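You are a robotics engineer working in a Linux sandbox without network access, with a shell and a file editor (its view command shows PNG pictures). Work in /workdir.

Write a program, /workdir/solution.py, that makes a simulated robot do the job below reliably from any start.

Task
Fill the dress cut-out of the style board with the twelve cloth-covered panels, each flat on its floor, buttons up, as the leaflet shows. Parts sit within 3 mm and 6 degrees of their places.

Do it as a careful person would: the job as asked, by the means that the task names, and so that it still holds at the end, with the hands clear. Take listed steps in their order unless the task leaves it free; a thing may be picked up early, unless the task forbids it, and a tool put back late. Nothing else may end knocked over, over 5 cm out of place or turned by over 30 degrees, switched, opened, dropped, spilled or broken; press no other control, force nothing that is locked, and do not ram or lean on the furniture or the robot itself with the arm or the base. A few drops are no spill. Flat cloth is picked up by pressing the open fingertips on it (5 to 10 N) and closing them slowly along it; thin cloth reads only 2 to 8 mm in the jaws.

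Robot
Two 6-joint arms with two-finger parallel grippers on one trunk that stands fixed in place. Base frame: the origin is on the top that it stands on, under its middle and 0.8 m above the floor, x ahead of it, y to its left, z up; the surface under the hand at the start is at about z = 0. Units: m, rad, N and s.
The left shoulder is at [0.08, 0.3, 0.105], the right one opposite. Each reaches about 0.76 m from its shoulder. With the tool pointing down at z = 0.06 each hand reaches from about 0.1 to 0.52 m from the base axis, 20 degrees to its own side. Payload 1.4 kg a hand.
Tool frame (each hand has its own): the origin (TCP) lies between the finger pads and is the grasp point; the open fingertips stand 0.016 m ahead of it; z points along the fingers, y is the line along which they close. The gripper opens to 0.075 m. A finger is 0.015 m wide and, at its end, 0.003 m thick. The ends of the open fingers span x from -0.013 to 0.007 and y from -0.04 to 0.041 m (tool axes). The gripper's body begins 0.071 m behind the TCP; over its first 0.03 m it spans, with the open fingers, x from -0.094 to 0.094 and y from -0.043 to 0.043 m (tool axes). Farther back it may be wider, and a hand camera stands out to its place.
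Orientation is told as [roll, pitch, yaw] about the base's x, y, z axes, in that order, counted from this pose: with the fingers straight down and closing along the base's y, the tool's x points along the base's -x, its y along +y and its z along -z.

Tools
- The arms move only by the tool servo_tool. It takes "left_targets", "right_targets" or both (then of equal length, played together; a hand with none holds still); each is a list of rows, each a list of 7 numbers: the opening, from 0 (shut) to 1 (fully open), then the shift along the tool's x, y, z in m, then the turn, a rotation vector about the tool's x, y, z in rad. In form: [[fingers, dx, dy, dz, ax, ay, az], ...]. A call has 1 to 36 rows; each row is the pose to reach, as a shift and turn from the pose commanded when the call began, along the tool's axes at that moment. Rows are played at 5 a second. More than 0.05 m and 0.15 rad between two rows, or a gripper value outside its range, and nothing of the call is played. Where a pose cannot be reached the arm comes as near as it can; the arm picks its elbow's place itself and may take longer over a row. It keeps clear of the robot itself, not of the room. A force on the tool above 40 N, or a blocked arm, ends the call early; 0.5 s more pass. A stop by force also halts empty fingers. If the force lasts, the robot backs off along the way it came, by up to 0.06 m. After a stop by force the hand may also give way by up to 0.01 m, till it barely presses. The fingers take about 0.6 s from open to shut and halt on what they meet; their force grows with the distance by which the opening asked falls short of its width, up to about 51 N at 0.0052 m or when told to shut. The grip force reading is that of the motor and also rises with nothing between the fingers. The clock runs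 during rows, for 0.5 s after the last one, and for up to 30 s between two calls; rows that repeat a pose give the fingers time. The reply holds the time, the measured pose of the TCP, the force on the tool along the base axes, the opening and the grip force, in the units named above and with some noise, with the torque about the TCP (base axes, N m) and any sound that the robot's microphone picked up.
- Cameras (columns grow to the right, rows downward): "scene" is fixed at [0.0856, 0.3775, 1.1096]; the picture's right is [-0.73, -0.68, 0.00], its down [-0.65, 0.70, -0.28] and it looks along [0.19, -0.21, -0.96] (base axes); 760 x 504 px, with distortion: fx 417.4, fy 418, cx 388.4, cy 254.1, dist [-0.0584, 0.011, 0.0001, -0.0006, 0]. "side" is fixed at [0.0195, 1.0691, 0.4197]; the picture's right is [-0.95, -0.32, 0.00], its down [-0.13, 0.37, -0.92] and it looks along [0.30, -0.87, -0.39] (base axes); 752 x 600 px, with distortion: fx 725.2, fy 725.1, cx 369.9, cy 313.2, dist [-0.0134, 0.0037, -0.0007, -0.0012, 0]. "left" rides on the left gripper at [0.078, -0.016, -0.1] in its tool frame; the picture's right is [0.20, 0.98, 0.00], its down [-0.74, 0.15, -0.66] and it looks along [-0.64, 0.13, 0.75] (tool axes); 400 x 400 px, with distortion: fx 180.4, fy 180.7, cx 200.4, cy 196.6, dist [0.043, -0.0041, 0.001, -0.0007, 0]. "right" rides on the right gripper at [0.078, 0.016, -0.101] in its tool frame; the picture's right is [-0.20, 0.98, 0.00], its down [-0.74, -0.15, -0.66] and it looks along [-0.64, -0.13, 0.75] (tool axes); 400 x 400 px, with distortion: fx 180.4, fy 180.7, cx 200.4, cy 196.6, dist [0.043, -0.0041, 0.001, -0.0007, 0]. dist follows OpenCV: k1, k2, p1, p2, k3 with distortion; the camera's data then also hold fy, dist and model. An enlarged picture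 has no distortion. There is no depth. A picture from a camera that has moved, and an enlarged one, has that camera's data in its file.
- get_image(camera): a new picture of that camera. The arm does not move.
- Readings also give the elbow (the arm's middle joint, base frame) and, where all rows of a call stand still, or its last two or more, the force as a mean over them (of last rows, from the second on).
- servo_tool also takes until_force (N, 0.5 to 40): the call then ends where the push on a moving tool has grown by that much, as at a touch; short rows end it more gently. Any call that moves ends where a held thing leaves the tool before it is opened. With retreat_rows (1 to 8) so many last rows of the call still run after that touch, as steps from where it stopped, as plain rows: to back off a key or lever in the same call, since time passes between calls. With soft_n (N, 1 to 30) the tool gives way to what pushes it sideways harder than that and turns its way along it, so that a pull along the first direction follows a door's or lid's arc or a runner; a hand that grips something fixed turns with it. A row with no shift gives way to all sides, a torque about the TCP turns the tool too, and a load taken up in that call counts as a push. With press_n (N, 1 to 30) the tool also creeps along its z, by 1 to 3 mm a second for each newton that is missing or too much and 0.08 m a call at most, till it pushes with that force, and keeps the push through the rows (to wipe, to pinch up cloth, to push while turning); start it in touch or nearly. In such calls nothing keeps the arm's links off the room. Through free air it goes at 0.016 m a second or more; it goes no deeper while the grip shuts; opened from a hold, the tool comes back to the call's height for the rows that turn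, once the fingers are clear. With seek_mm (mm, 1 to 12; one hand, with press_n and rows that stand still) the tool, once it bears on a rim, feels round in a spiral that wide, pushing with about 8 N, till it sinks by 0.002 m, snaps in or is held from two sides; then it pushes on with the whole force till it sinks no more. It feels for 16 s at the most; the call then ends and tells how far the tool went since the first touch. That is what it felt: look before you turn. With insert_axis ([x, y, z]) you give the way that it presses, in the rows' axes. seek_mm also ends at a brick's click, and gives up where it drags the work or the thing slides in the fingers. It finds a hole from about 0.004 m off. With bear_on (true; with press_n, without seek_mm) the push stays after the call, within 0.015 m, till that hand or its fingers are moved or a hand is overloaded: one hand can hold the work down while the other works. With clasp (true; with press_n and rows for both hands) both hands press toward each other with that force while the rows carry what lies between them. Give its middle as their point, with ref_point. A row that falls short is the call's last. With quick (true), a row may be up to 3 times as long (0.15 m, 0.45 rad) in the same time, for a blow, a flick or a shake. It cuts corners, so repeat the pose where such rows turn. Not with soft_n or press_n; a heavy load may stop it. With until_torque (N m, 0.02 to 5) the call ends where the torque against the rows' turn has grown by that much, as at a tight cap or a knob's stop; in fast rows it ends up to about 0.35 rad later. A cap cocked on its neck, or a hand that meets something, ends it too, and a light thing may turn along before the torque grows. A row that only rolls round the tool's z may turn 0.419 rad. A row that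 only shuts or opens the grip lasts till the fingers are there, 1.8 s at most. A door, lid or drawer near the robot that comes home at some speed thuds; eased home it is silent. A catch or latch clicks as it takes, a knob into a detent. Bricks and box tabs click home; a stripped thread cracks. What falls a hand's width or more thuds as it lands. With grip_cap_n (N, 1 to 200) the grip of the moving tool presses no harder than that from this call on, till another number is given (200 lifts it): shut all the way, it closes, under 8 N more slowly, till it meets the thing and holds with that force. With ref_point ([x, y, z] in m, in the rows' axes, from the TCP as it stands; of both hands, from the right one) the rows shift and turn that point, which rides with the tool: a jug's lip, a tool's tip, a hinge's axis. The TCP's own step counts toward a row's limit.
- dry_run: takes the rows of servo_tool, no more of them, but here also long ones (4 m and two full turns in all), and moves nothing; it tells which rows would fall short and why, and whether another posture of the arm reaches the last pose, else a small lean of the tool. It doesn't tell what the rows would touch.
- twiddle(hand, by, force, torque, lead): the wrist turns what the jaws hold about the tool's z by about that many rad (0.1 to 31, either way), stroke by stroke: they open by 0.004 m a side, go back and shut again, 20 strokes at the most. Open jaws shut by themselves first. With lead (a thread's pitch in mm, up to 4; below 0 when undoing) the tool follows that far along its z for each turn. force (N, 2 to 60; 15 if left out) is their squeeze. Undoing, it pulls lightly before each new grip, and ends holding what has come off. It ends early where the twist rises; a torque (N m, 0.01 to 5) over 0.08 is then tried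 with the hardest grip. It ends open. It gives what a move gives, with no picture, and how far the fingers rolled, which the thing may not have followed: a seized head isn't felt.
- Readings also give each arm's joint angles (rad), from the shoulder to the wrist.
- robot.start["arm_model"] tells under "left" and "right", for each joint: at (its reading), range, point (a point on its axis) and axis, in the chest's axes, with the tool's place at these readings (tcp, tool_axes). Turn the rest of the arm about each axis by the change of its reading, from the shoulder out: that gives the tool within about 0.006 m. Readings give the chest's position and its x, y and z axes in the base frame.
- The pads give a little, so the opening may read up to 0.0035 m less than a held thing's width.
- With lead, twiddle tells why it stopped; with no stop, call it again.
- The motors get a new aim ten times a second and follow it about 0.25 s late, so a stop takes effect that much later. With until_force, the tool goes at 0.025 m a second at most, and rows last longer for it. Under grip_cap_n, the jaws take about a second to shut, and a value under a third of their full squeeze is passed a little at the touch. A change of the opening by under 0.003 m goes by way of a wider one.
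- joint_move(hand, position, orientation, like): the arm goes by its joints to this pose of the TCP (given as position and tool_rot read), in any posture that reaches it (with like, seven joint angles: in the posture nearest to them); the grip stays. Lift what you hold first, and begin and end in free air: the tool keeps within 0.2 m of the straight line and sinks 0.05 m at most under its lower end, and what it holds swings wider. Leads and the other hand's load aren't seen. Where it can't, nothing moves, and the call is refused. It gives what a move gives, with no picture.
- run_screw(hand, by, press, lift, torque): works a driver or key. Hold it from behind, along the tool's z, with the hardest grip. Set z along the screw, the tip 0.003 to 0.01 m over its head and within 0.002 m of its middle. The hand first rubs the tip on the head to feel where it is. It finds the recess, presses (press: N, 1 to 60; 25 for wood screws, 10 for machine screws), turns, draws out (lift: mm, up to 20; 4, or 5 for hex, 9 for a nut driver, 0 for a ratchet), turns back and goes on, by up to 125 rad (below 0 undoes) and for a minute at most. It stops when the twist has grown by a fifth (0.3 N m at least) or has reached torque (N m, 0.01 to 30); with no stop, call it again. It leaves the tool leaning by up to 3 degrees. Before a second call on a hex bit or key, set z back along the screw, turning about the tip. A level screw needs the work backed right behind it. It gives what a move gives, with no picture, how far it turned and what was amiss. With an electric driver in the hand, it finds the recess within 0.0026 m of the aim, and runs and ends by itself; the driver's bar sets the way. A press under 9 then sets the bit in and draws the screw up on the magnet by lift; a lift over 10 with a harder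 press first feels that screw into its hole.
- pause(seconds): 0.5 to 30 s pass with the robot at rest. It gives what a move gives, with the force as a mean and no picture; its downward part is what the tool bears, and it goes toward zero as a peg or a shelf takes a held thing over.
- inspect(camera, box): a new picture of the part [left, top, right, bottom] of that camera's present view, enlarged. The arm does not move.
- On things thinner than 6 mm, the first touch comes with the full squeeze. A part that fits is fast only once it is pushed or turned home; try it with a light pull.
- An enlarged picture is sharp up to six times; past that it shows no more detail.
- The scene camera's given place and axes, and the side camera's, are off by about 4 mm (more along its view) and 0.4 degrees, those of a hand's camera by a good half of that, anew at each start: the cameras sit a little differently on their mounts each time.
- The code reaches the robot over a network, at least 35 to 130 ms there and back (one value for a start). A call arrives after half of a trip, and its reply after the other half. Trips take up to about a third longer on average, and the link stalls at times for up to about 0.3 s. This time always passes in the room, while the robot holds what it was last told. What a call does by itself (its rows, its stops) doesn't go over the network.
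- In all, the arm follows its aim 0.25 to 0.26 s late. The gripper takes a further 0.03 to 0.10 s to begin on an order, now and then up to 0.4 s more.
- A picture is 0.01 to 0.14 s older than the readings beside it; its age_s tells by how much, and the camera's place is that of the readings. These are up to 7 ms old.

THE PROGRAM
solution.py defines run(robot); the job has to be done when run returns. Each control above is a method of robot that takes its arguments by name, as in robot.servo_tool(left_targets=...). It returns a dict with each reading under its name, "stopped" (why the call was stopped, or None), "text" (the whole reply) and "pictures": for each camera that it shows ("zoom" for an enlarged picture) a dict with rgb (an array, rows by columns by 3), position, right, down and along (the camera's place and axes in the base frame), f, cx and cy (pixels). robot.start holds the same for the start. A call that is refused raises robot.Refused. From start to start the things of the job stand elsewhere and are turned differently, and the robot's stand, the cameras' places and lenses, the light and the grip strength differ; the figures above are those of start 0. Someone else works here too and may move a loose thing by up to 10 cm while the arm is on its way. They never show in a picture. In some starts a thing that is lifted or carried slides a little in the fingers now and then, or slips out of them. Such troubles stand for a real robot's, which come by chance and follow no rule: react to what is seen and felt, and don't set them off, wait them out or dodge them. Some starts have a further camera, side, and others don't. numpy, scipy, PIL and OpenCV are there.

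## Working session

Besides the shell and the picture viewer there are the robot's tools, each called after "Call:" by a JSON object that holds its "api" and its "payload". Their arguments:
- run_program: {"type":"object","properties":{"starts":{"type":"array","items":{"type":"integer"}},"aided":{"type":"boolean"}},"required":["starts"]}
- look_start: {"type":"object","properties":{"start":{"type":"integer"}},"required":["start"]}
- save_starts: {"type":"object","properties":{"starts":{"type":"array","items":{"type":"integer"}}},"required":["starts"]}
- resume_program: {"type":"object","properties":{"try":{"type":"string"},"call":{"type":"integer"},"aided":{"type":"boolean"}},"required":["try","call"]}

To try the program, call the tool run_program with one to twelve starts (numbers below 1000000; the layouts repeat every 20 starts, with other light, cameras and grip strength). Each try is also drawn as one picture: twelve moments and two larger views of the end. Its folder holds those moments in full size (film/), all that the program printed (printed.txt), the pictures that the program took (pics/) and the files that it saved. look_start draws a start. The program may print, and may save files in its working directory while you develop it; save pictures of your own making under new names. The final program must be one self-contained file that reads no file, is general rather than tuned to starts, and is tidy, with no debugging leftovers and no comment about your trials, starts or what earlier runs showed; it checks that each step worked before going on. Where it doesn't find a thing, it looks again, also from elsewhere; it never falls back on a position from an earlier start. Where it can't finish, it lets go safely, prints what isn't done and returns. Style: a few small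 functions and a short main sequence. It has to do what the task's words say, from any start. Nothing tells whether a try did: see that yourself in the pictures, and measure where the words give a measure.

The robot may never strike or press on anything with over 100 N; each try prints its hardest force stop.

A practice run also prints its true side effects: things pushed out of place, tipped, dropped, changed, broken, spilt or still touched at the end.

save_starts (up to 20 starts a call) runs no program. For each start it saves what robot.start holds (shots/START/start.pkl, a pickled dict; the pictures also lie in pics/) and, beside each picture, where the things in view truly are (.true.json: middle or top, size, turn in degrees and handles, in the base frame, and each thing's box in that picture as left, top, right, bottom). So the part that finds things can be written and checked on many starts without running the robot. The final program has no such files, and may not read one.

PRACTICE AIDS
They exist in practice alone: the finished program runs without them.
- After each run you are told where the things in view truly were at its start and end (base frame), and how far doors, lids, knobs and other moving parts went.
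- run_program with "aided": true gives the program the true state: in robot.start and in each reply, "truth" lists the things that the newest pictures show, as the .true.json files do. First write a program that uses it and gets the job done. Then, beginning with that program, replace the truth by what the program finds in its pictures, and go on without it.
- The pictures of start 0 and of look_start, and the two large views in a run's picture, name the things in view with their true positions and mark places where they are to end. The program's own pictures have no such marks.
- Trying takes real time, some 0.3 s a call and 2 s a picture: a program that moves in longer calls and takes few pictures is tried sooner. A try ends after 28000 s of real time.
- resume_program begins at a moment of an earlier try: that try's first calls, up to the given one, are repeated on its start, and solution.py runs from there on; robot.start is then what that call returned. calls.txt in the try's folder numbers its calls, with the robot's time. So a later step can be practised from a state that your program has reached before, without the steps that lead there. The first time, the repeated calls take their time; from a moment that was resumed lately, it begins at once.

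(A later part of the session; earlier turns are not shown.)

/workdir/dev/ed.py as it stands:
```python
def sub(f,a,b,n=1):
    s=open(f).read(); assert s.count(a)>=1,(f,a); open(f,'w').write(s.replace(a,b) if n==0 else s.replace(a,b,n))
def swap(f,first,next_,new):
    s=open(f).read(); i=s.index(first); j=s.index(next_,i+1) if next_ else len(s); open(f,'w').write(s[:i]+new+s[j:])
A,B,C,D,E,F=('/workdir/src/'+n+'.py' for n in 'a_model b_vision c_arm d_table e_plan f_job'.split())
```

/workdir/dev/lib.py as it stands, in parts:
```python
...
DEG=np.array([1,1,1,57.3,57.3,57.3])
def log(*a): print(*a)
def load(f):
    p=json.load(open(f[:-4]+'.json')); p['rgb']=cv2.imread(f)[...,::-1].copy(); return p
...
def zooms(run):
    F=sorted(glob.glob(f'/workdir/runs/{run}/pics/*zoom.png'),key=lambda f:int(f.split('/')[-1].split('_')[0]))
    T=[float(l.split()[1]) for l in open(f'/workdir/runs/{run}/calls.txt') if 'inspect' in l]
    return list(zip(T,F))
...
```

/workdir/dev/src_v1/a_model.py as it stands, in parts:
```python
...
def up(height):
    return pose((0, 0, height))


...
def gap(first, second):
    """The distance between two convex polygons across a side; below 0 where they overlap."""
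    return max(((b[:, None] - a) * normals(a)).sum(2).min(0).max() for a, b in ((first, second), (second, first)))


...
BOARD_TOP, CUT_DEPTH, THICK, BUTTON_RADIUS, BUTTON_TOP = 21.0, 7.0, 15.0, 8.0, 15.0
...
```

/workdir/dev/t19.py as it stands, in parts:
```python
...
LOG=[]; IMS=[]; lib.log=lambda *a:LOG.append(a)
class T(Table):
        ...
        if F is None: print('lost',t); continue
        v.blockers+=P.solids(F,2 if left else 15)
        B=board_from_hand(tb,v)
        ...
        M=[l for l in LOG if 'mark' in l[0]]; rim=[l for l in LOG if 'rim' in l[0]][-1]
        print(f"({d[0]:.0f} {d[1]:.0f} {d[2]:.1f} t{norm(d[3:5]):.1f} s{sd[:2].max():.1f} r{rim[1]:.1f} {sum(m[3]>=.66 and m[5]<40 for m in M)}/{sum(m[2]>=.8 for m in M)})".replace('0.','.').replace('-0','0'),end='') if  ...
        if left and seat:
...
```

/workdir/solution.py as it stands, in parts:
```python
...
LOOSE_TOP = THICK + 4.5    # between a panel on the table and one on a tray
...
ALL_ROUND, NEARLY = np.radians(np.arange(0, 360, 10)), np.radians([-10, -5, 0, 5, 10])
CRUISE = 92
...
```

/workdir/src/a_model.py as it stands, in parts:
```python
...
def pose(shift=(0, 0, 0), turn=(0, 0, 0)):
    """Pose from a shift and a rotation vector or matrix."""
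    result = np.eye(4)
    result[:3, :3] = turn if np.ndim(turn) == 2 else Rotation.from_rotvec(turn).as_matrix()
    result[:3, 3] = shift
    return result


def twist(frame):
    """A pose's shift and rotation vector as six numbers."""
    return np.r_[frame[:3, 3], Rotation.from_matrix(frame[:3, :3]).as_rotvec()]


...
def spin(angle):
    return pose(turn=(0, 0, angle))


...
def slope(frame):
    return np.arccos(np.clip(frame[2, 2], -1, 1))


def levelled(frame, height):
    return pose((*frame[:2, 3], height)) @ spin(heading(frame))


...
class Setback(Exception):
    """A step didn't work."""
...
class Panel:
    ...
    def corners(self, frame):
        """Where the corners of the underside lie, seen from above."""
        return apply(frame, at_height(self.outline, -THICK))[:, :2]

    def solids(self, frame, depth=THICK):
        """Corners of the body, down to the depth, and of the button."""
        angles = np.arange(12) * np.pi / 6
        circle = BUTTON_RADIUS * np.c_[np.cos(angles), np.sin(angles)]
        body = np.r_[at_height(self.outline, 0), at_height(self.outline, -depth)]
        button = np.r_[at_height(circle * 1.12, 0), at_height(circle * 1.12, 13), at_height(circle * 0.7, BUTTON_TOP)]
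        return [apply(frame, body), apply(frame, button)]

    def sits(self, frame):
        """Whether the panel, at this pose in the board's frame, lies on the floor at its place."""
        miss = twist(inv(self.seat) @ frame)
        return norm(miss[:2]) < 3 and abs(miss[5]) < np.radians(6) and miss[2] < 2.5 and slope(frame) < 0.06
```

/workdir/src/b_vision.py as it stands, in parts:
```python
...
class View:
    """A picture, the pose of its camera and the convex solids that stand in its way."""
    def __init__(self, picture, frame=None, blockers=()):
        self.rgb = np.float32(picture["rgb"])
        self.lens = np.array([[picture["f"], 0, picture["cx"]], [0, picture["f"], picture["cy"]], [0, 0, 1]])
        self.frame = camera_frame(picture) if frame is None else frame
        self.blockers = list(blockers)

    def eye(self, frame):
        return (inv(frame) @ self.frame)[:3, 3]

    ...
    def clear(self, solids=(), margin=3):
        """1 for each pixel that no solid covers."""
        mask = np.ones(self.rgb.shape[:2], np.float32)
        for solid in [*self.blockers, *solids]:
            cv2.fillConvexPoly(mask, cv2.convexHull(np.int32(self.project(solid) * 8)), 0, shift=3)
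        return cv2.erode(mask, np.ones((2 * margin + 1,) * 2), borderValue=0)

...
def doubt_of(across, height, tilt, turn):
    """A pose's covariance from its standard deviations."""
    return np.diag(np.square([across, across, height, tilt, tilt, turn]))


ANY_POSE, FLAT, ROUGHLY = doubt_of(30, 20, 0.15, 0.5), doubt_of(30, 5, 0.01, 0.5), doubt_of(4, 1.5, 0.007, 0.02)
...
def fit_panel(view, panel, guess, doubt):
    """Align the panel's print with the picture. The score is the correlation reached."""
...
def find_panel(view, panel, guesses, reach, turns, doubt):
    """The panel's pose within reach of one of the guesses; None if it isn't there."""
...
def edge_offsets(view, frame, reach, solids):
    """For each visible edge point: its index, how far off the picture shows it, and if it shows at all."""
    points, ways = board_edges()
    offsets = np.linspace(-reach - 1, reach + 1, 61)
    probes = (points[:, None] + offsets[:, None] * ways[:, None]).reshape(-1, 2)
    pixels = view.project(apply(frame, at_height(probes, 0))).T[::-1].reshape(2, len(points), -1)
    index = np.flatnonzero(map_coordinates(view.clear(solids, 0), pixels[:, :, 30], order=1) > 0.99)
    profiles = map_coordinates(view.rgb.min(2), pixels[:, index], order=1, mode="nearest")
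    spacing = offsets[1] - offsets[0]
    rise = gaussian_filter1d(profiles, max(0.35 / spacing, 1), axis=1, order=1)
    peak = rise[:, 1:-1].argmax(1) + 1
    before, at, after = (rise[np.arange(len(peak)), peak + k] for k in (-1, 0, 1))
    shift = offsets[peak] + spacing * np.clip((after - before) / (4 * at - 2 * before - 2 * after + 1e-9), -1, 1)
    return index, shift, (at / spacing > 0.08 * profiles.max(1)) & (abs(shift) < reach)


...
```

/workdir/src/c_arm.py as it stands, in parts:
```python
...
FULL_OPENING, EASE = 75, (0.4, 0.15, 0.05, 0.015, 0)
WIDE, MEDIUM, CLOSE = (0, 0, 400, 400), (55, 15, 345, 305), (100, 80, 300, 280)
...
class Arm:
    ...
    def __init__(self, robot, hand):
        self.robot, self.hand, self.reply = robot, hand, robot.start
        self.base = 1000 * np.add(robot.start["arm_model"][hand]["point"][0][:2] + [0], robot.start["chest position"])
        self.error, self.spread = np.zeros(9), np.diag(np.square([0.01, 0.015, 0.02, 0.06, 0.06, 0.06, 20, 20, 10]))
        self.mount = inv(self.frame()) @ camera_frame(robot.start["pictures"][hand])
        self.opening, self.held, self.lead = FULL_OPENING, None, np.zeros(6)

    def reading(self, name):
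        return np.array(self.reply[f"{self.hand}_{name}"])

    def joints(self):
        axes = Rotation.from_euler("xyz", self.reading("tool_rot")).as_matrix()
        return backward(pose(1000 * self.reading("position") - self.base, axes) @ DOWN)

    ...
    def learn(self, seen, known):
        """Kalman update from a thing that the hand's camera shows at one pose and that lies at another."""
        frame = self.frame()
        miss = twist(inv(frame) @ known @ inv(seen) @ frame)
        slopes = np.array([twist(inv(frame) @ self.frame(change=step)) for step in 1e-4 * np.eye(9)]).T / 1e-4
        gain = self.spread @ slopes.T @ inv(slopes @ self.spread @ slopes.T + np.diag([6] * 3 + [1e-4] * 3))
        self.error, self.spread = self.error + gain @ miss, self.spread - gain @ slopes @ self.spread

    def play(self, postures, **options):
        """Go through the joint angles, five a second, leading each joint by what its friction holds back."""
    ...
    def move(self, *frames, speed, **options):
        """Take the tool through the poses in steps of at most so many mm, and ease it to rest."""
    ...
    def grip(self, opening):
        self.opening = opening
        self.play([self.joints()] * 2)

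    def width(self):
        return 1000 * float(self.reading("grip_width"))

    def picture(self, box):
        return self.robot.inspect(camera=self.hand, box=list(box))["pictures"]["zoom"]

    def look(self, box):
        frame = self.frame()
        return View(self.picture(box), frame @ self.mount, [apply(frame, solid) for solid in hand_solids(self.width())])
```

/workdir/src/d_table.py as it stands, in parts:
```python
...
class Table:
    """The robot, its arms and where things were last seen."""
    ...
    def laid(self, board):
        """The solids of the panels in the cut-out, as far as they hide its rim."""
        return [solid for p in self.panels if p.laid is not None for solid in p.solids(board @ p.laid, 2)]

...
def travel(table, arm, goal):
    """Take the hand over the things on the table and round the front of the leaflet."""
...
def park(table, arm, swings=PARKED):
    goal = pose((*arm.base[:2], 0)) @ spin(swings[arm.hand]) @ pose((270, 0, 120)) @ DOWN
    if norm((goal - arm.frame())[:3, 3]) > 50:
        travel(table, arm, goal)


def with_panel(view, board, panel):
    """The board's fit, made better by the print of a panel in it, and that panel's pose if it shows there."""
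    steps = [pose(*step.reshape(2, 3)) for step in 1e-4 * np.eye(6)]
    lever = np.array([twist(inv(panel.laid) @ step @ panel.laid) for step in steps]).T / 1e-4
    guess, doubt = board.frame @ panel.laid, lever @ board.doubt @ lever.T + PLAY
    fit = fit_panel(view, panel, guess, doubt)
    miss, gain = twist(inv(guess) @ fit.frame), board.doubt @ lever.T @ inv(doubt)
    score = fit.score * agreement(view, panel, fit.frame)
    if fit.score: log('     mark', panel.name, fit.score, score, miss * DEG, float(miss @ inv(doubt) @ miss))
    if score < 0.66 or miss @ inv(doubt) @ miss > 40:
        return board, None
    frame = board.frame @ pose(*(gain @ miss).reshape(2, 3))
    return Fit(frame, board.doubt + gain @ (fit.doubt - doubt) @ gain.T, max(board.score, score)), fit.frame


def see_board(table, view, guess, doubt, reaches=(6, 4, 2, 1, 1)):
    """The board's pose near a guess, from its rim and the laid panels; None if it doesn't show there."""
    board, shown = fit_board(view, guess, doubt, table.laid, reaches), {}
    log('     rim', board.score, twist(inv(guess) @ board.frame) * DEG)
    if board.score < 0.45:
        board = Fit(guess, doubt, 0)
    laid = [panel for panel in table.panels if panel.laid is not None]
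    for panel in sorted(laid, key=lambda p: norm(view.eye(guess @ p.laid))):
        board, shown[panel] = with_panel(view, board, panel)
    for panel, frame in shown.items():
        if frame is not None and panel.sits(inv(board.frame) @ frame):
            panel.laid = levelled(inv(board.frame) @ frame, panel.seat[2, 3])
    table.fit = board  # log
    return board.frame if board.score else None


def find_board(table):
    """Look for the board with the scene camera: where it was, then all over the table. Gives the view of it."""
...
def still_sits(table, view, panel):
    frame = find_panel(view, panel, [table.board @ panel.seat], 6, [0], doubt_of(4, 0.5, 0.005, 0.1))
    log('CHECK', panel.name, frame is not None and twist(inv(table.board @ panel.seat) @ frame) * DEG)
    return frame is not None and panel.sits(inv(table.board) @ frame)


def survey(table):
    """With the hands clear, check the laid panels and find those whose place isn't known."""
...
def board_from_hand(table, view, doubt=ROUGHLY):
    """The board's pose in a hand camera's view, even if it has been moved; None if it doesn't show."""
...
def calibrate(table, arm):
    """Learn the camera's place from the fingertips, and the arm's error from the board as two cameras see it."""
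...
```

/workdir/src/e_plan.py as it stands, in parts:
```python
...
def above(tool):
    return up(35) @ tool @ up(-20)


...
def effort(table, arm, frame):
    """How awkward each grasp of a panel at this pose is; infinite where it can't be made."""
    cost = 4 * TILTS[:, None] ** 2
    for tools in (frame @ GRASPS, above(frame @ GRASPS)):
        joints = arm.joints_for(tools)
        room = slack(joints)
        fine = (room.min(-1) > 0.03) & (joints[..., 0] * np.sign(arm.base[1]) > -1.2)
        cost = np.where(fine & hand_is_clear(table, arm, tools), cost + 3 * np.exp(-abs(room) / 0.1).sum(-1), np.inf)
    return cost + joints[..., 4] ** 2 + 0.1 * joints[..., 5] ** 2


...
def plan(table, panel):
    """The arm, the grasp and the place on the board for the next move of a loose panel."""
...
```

View /workdir/pics/a.png

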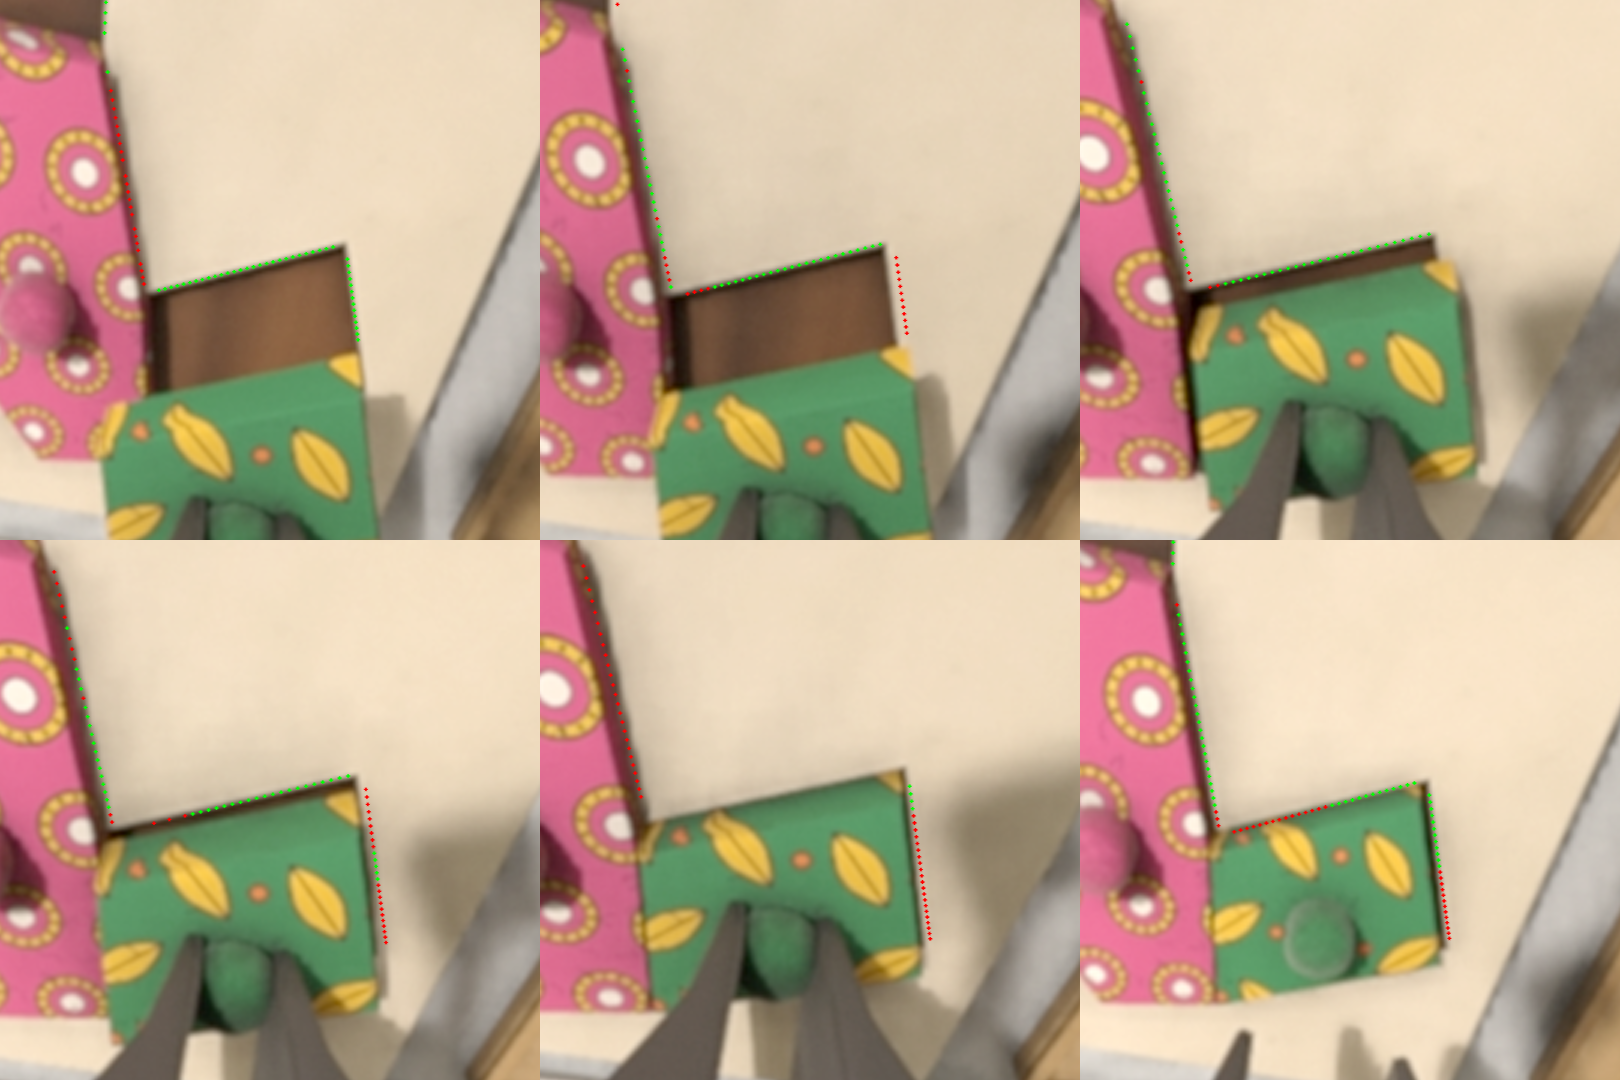

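```bash
cd /workdir/dev; python3 - <<'X'
from ed import *
sub(B,'view.clear(solids, 0), pixels','view.clear(solids, 4), pixels')
sub(D,'p.solids(board @ p.laid, 2)','p.solids(board @ p.laid, 1)')
sub('t19.py','2 if left else 15','1 if left else np.clip((inv(tb.board)@F)[2,3]-6,1,12)')
X
cd ..; python3 dev/t19.py 0 4 "green sleeve"| sed 's/  */ /g' | sed -E 's/\([^)]*\)L/L/g' | cut -c1-250 | grep -E "sleeve|flounce"
```

```text
 green sleeve l: .....L [ 1. 0.2 0.2 0. -0.1 0.4]
 blue sleeve l: ........L [ 0.3 0.2 0.2 0. -0. -0.1]
 yellow flounce l: ..(0 0 .2 t.1 s.8 r.8 0/1).(1 -1 .2 t.1 s.7 r.9 1/3)(0 0 .1 t.1 s.8 r.9 0/1)(1 0 .3 t.1 s1.0 r.8 0/1)(0 0 -.0 t.1 s1.0 r.8 0/1)(0 0 .1 t.1 s1.0 r.8 0/1)..(1 0 .0 t.1 s.9 r.8 0/1)(-1 0 .3 t.1 s.6 r.9 1/1).(0 0 .4 t.1 s.7 r.9 1/3)(0 
 pink flounce l: ..(-1 0 .5 t.5 s.6 r.9 3/3)..L [-0.1 -1.4 0.6 0. -0. -0.1]
 green sleeve r: ...(0 0 .9 t.1 s.1 r.9 0/0)..............L [ 0.5 0.1 0.1 -0.1 -0.1 0.9]
 blue sleeve l: .(0 -1 .4 t.3 s.6 r1.0 0/0)(-3 1 .5 t.3 s.8 r.9 0/0)(0 0 .9 t.4 s.8 r.9 0/0)(2 -1 -.3 t.1 s.8 r.9 0/0)L [0.1 1.3 0.9 0. 0. 0.1]
 green sleeve r: ..(-1 -1 -.8 t.4 s.2 r1.0 2/2)......L [ 0.5 0. 0.1 -0. -0.2 0.2]
 blue sleeve l: ..(-2 2 1.8 t.2 s.5 r.9 1/2)(0 0 2.0 t.2 s.6 r.9 1/2)(0 -1 1.5 t.2 s.6 r.8 2/2)L [-1.2 -0.6 0.3 -0. 0. 0. ]
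 green sleeve r: ..(1 2 1.1 t.2 s.1 r.9 0/0)...(0 0 1.3 t.2 s.4 r.6 2/2)(0 0 .5 t.2 s.5 r.6 2/2)L [ 1.1 0.4 0.2 -0.1 -0.1 0.3]
 blue sleeve l: ..(-2 0 1.9 t.2 s.7 r.9 1/1)(0 0 2.1 t.2 s.6 r.9 1/1)(1 -1 1.2 t.1 s.7 r.9 1/1)(0 0 1.3 t.2 s.7 r.9 1/1)L [ 1.1 -0.3 0.9 0.1 0.2 0.4]
```

View /workdir/pics/a.png

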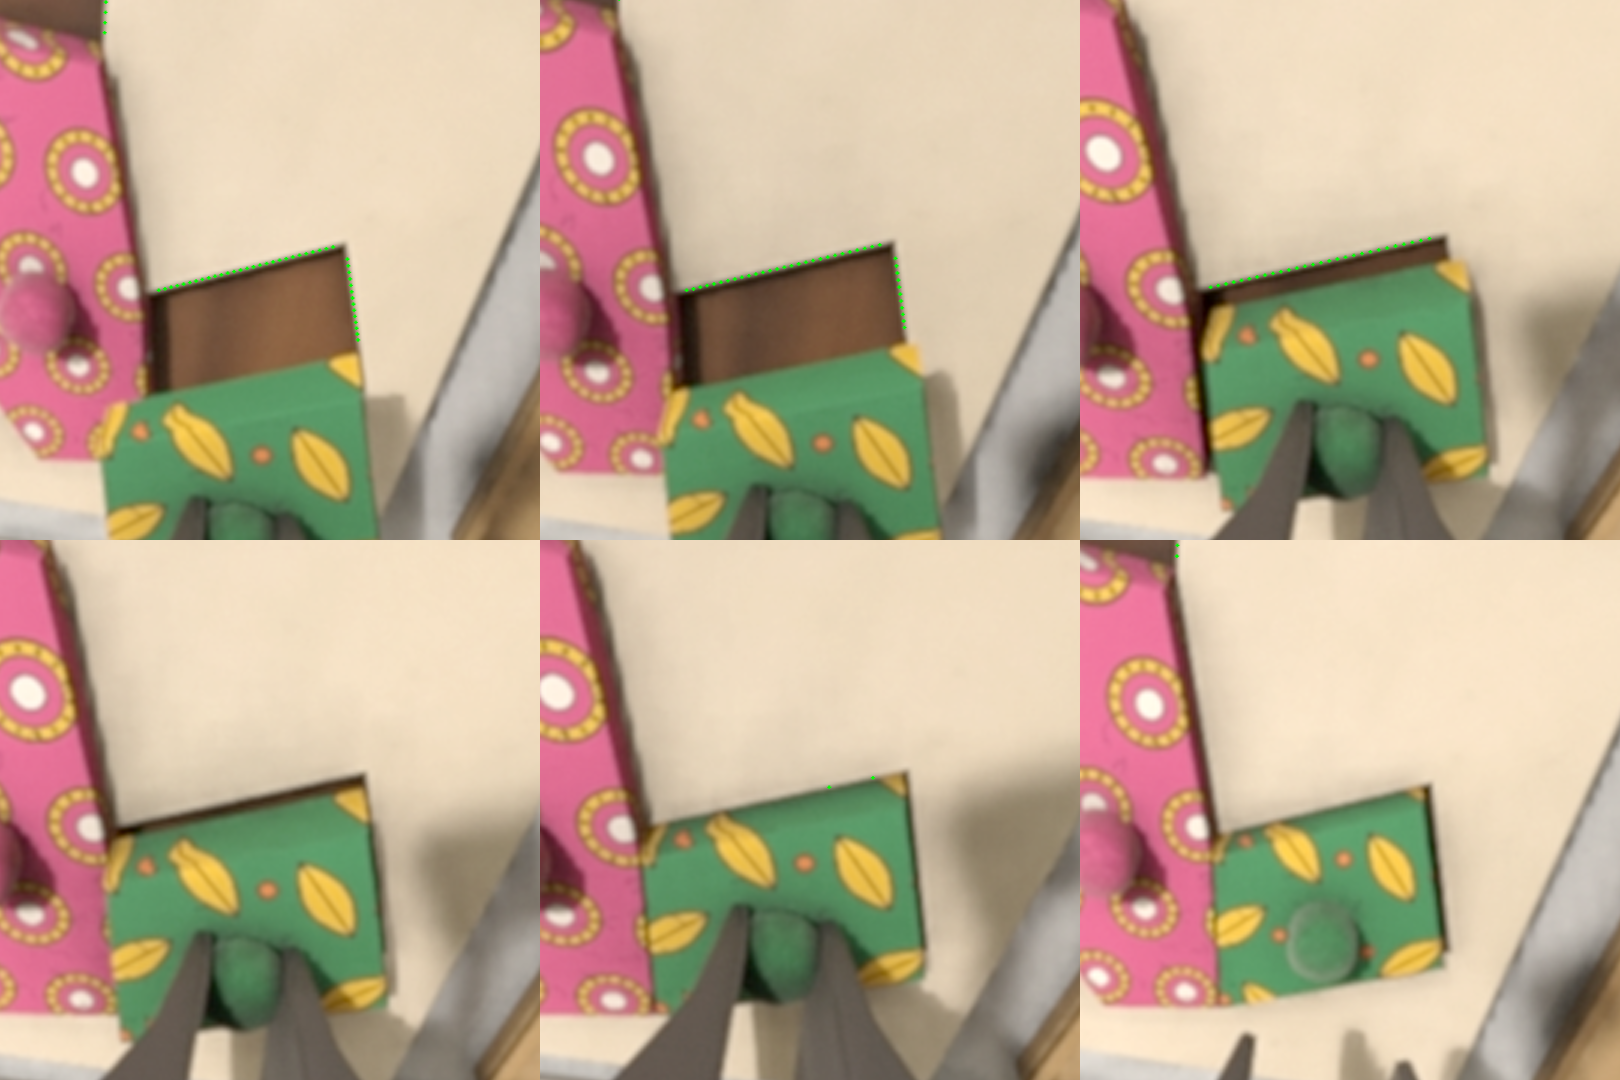

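```bash
cd /workdir/dev; python3 - <<'X'
from ed import *
sub('t19.py','[2,3]-6,1,12','[2,3]-9,1,12')
sub('t19.py','m[3]>=.66 and','m[2]>=.8 and')
sub(D,'if score < 0.66 or miss','if fit.score < 0.8 or miss')
sub(D,'return board.frame if board.score else None','return board.frame if board.score > 0.45 else None')
sub(E,'(room.min(-1) > 0.03)','(room.min(-1) > -0.12)')
sub(E,'cost + 3 * np.exp(-abs(room) / 0.1).sum(-1), np.inf)','cost + strain, np.inf)')
sub(E,'        fine = (room','        strain = (3 * np.exp(-abs(room) / 0.1) + 400 * np.maximum(0.04 - room, 0)).sum(-1)\n        fine = (room')
X
cd ..; cat > src/f_job.py <<'E'

# ---------------------------------------------------------------- picking and laying

OPEN, AJAR, HOVER = 36, 25, CUT_DEPTH + 2.5
IN_HAND, LYING = doubt_of(2, 1.5, 0.015, 0.1), doubt_of(4, 1, 0.01, 0.1)
TIPS = [np.eye(4)] + [pose(turn=(0.3 * np.cos(a), 0.3 * np.sin(a), 0)) for a in ALL_ROUND[::9]]


def apart(first, second, weights):
    return norm(twist(inv(first) @ second) * weights)


def spot(arm, panel, guess):
    """A panel's pose as the hand's camera shows it: at the guess, else moved, raised or tipped."""
    view = arm.look(MEDIUM)
    seen = find_panel(view, panel, [guess], 36, NEARLY, ANY_POSE)
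    if seen is None:
        guesses = [levelled(guess, height) @ tip for height in (LOOSE_TOP, LOOSE_TOP + 25) for tip in TIPS]
        return find_panel(arm.look(WIDE), panel, guesses, 110, ALL_ROUND, ANY_POSE)
    free, flat = fit_panel(view, panel, seen, ANY_POSE), fit_panel(view, panel, levelled(seen, seen[2, 3]), FLAT)
    log(' spot', slope(free.frame) * 57.3, free.score, slope(flat.frame) * 57.3, flat.score)
    return flat.frame if flat.score > free.score - 0.02 else free.frame


def pick(table, arm, panel, grasp):
    """Look at a loose panel from above, take it by its button and lift it."""
    arm.opening, expected = OPEN, panel.loose
    travel(table, arm, above(expected @ grasp))
    panel.loose = spot(arm, panel, expected)
    if panel.loose is None or apart(expected, panel.loose, (1, 1, 0.5, 150, 150, 100)) > 35:
        raise Setback("it isn't where it was")
    log(' seen', twist(inv(expected) @ panel.loose) * DEG, panel.loose[2, 3])
    arm.move(up(30) @ panel.loose @ grasp, up(15) @ panel.loose @ grasp, speed=25)
    seen, _, score = fit_panel(arm.look(CLOSE), panel, panel.loose, ROUGHLY)
    log(' near', twist(inv(panel.loose) @ seen) * DEG, score)
    if score < 0.7:
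        raise Setback("it doesn't show between the fingers")
    arm.move(up(10) @ seen @ grasp, seen @ grasp, speed=12)
    log(' at', twist(inv(seen @ grasp) @ arm.frame()) * DEG)
    arm.grip(0)
    log(' grip', arm.width(), arm.reading("finger_force"))
    if not 8 < arm.width() < 20:
        raise Setback("the fingers don't hold its button")
    arm.held = arm.taken = inv(arm.frame()) @ seen
    arm.move(up(12) @ seen @ grasp, above(seen @ grasp), speed=25)


def see_held(arm, view, panel):
    """The held panel's pose; it may have slid in the fingers."""
    guess = arm.frame() @ arm.taken
    fit = fit_panel(view, panel, guess, IN_HAND)
    if fit.score < 0.85 or apart(guess, fit.frame, (1, 1, 1, 100, 100, 20)) > 6:
        found = find_panel(view, panel, [guess @ tip for tip in TIPS], 16, 3 * NEARLY, ANY_POSE)
        log('   SLID', fit.score, twist(inv(guess) @ fit.frame) * DEG, found is not None and twist(inv(guess) @ found) * DEG)
        if found is not None and fit_panel(view, panel, found, IN_HAND).score > fit.score:
            arm.taken = inv(arm.frame()) @ found
            return found
    if fit.score < 0.7 or arm.width() < 8:
        raise Setback("it doesn't show in the fingers")
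    return fit.frame


def sight(table, arm, panel):
    """Where the held panel is, in the board's frame."""
    view, tool = arm.look(MEDIUM), arm.frame()
    frame = see_held(arm, view, panel)
    change = twist(inv(tool @ arm.held) @ frame) * DEG  # log
    arm.held = inv(tool) @ frame
    view.blockers += panel.solids(frame, np.clip(frame[2, 3] - BOARD_TOP - 9, 1, 12))
    board = board_from_hand(table, view)
    if board is None:
        raise Setback("the board doesn't show")
    arm.learn(board, levelled(board, BOARD_TOP))
    moved = twist(inv(table.board) @ board) * DEG  # log
    table.board = levelled(arm.frame() @ inv(tool) @ board, BOARD_TOP)
    log('  sight', twist(inv(panel.seat) @ inv(board) @ frame) * DEG, 'held', change.round(1), arm.width(), 'board', moved.round(1), table.fit.score)
    return inv(board) @ frame


def shift(arm, now, *targets, speed):
    """Move the held panel from where it was sighted through poses in the board's frame."""
    board = arm.frame() @ arm.held @ inv(now)
    arm.move(*(board @ target @ inv(arm.held) for target in targets), speed=speed)


def bring(table, arm, panel, target, within):
    """Correct the held panel's pose by sight till it is near the target. Gives where it is."""
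    for _ in range(5):
        now = sight(table, arm, panel)
        if apart(target, now, (1, 1, 0.3, 30, 30, 50)) < within:
            return now
        shift(arm, now, up(8) @ target, target, speed=25)
    raise Setback("it can't be brought over its place")


def lower(arm, **options):
    """Let the held panel sink straight down till it bears lightly."""
    down = arm.frame()[:3, :3].T @ (0, 0, -1)
    arm.play([arm.joints()] * 16, press_n=3, insert_axis=down.tolist(), **options)


def way_in(table, panel):
    """The shortest step aside from its seat that gives a panel room to pass the laid ones."""
    others = [p.corners(p.laid) for p in table.panels if p.laid is not None]

    def merit(step):
        return min([5] + [gap(panel.corners(step @ panel.seat), other) for other in others]) - norm(step[:2, 3]) / 20

    return max((pose((r * np.cos(a), r * np.sin(a), 0)) for r in (0, 4, 7, 12, 25, 45) for a in ALL_ROUND), key=merit)


def settle(table, arm, panel, hover):
    """Line the panel up just over the card and lower it; it is only steered in the air. True once it sits."""
    lowered = False
    for _ in range(8):
        now = sight(table, arm, panel)
        height = (now - panel.seat)[2, 3]
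        if lowered: log(' LOWERED', panel.name, panel.sits(now))
        if lowered and panel.sits(now):
            return True
        if height > THICK - 1.5 or apart(hover, now, (1, 1, 0, 50, 50, 50)) > 6:
            break
        lowered = not lowered and (height < CUT_DEPTH - 1.5 or apart(hover, now, (1, 1, 0, 10, 10, 40)) < 1.3)
        if lowered:
            lower(arm)
        else:
            shift(arm, now, up(max(HOVER - height, 0)) @ now, up(2.5) @ hover, hover, speed=4)
    shift(arm, now, up(30) @ now, speed=15)
    return False


def insert(table, arm, panel):
    """Come down beside the laid panels, slide up to them over the card and sink into the cut-out."""
    hover = up(HOVER) @ panel.seat
    for _ in range(3):
        aside = way_in(table, panel) @ hover
        now = bring(table, arm, panel, up(25) @ aside, 4)
        shift(arm, now, up(10) @ aside, up(2) @ aside, up(2) @ hover, hover, speed=8)
        if settle(table, arm, panel, hover):
            return
    raise Setback("it doesn't go in")


def rest_at(table, arm, panel, place):
    """Put the held panel down on the card, for a new grasp."""
    now = bring(table, arm, panel, up(35) @ place, 14)
    shift(arm, now, up(25) @ place, up(5) @ place, speed=15)
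    lower(arm)


def release(arm):
    arm.held = None
    arm.grip(AJAR)
    arm.move(up(15) @ arm.frame(), above(arm.frame()), speed=25)


def confirm(table, arm, panel):
    """See that a panel has stayed at its seat once it is let go."""
    view = arm.look(MEDIUM)
    rest_of_view = View(view.picture, view.frame, view.blockers + panel.solids(table.board @ panel.seat, 1))
    board = board_from_hand(table, rest_of_view)
    fit = None if board is None else fit_panel(view, panel, board @ panel.seat, LYING)
    log(' LEFT', panel.name, fit and twist(inv(board @ panel.seat) @ fit.frame) * DEG)
    if fit is None or fit.score < 0.75 or not panel.sits(inv(board) @ fit.frame):
        raise Setback("it hasn't stayed at its place")
    panel.laid = levelled(inv(board) @ fit.frame, panel.seat[2, 3])


def rise(arm):
    arm.move(up(max(0, CRUISE - arm.frame()[2, 3])) @ arm.frame(), speed=20)


def recover(table, arm, panel):
    """Back out after a setback: a panel that is still held goes back to where it was taken."""
    if arm.held is not None and arm.width() > 8:
        back = panel.loose @ inv(arm.held)
        rise(arm)
        travel(table, arm, above(back))
        arm.move(up(8) @ back, speed=15)
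        lower(arm)
    if arm.held is not None:
        arm.held = panel.loose = None
    arm.grip(AJAR)
    rise(arm)


def move_on(table, panel):
    """Take a loose panel to its seat, or to a rest on the way there."""
    if panel.loose is None:
        raise Setback("it can't be found")
    arm, grasp, place = plan(table, panel)
    for other in table.arms:
        if other is not arm:
            park(table, other)
    try:
        pick(table, arm, panel, grasp)
        travel(table, arm, above(table.board @ place @ grasp))
        if place is panel.seat:
            insert(table, arm, panel)
        else:
            rest_at(table, arm, panel, place)
        panel.loose = None if place is panel.seat else table.board @ place
        release(arm)
        if place is panel.seat:
            confirm(table, arm, panel)
    except Setback as setback:
        log('SETBACK', panel.name, setback)
        recover(table, arm, panel)
        raise


def next_panel(table):
    return next((panel for panel in table.panels if panel.laid is None and panel.attempts < 8), None)


def run(robot):
    table = Table(robot)
    survey(table)
    for arm in reversed(table.arms):
        for other in table.arms:
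            park(table, other)
        calibrate(table, arm)
    setbacks = 0  # log
    while panel := next_panel(table):
        panel.attempts += 1
        try:
            move_on(table, panel)
        except Setback as setback:
            print(f"{panel.name}: {setback}")
            setbacks += 1  # log
            if setbacks > 3: break  # log
        if panel.laid is None and panel.loose is None or not next_panel(table):
            survey(table)
    missing = [panel.name for panel in table.panels if panel.laid is None]
    print("Not in place: " + ", ".join(missing) if missing else "All twelve panels sit in the cut-out.")
E
cd dev; python3 - <<'X'
from ed import *
sub(B,'        self.rgb = np.float32(picture["rgb"])','        self.picture, self.rgb = picture, np.float32(picture["rgb"])')
sub(C,'self.opening, self.held, self.lead = FULL_OPENING, None, np.zeros(6)','self.opening, self.lead = FULL_OPENING, np.zeros(6)\n        self.taken = self.held = None    # the pose of a panel in the fingers: at the grasp, and as last seen')
X
cd ..; python3 dev/t19.py 0 1 | sed 's/  */ /g' | sed -E 's/\([^)]*\)L/L/g' | cut -c1-250 | grep -E "sleeve|flounce"
cat > dev/t20.py <<'E'
from lib import *
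import lib
from t19 import T,LOG
for run,b,skip in (('014_start109',(382,210,-90),['purple waistband']),('014_start100',(331,219,-90),[]),('014_start118',(369,67,-94),['pink flounce'])):
    tb=T(); tb.board=pose((*b[:2],21))@spin(b[2]/57.3)
    for p in tb.panels: p.laid=None if p.name in skip else p.seat
    tb.look=lambda *a:View(load(zooms(run)[-1][1])); t0=time.time(); LOG.clear()
    v=find_board(tb); print([l for l in LOG if 'mark' not in l[0]],time.time()-t0); LOG.clear()
    print([still_sits(tb,v,p) for p in tb.panels]); print([l[2] if l[2] is False else l[2][[0,1,5]].round(1).tolist() for l in LOG if l[0]=='CHECK'],[round(l[2],2) for l in LOG if 'find' in l[0]])
E
python3 dev/t20.py
```

```text
 green sleeve l: .....L [ 1.1 0.2 0.2 0. -0.1 0.4]
 blue sleeve l: ........L [ 0.3 0.2 0.2 0. -0. -0.1]
 yellow flounce l: ..(0 0 .2 t.1 s.6 r.9 1/1).(1 -1 .2 t.1 s.6 r.9 1/1)(-1 0 .3 t.2 s.6 r.8 1/1)(1 -1 .7 t.2 s.6 r.8 1/1)(0 0 .4 t.1 s.7 r.7 1/1)(0 1 .2 t.1 s.7 r.8 1/1)..(1 0 -.1 t.0 s.7 r.8 1/1)(0 0 .3 t.1 s.6 r.9 1/1).(0 0 .4 t.1 s.5 r.9 3/3)(0 0 
 pink flounce l: ..(-1 0 .5 t.5 s.6 r.9 3/3)..L [ 0. -1.9 0.4 0. -0. -0.1]
[('     rim', np.float64(0.6923076923076923), array([ 4.18,  0.04, -1.61, -0.01,  0.02,  0.9 ])), ('board scene', False, np.float64(0.9701348766110556), array([385.35, 205.66,  13.41,  -0.33,  -0.25, -89.65]))] 1.0151963233947754
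[np.True_, np.True_, np.True_, np.True_, False, np.True_, np.True_, np.True_, np.True_, np.True_, np.True_, np.True_]
[[-0.2, -0.2, -0.3], [-1.1, -2.1, -0.2], [0.8, -0.3, 0.2], [0.4, -0.8, -0.3], False, [0.2, 1.0, -0.1], [-0.8, 1.2, -0.1], [0.9, 0.9, 0.1], [0.2, 0.1, 0.0], [0.6, 1.8, -0.2], [0.2, -0.1, -0.1], [0.7, -1.7, -0.0]] [np.float64(0.91), np.float64(0.94), np.float64(0.96), np.float64(0.97), 0.66, np.float64(0.97), np.float64(0.97), np.float64(0.96), np.float64(0.94), np.float64(0.95), np.float64(0.93), np.float64(0.91)]
[('     rim', 0, array([ 0.,  0.,  0.,  0.,  0., -0.])), ('board scene', False, np.float64(0.9748201104339947), array([338.81, 214.23,  15.9 ,   0.06,   0.11, -90.41]))] 0.850499153137207
[np.True_, np.True_, np.True_, np.True_, np.True_, np.True_, np.True_, False, np.True_, np.True_, np.True_, np.True_]
[[0.3, -0.0, 0.1], [-0.4, 0.1, 0.1], [-0.1, -1.3, 0.7], [-0.4, -0.1, 0.1], [0.8, 0.9, 0.1], [1.2, 1.9, 0.1], [0.2, 0.4, 0.1], False, [0.8, 0.7, 0.3], [-0.1, -0.4, 0.2], [-0.8, -1.0, 0.1], [-1.6, -1.2, 0.1]] [np.float64(0.9), np.float64(0.93), np.float64(0.96), np.float64(0.97), np.float64(0.96), np.float64(0.97), np.float64(0.97), 0.66, np.float64(0.95), np.float64(0.97), np.float64(0.94), np.float64(0.92)]
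[('     rim', np.float64(0.9252336448598131), array([-1.21,  3.47,  0.03, -0.  ,  0.01,  0.24])), ('board scene', False, np.float64(0.9772598811236392), array([373.2 ,  67.85,  19.67,   0.15,  -0.07, -93.83]))] 1.0144236087799072
[False, False, np.True_, np.True_, False, np.True_, np.True_, np.True_, np.True_, np.True_, np.True_, False]
[False, False, [-0.6, -1.3, 0.3], [-0.0, -0.2, -0.6], False, [0.4, 1.8, 0.1], [-0.6, 1.8, 0.1], [0.3, 2.3, 0.6], [-0.3, 2.9, 0.2], [0.3, 2.8, 0.3], [0.8, -0.2, 0.6], False] [0.66, 0.66, np.float64(0.91), np.float64(0.87), 0.66, np.float64(0.97), np.float64(0.98), np.float64(0.97), np.float64(0.96), np.float64(0.97), np.float64(0.94), 0.66]
```

```bash
cd /workdir; ls; wc -l src/*.py; cat dev/mk.sh dev/x0.py
```

```text
dev
pics
runs
shots
solution.py
src
start0
tab.py
  185 src/a_model.py
  261 src/b_vision.py
  112 src/c_arm.py
  164 src/d_table.py
   79 src/e_plan.py
  235 src/f_job.py
 1036 total
#!/bin/sh
cd /workdir; cat "$@" > solution.py; python3 -c "import ast;ast.parse(open('solution.py').read())"
import pickle
np.set_printoptions(precision=2,suppress=True,linewidth=200)
DEG=np.array([1,1,1,57.3,57.3,57.3])
def truth_pose(t):
    T=pose([t['centre'][0]*1e3,t['centre'][1]*1e3,t['foot_top_z'][0]*1e3])@spin(np.radians(t['yaw']))
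    if t['name'].startswith('dress'): return T@up(21)
    o=Panel(t['name'][:-6]).outline; return T@pose([*-(o.max(0)+o.min(0))/2,THICK])
import time
def log(*a):
    with open('log.txt','a') as f: print(*[round(x,2) if isinstance(x,float) else x for x in a],file=f)
```

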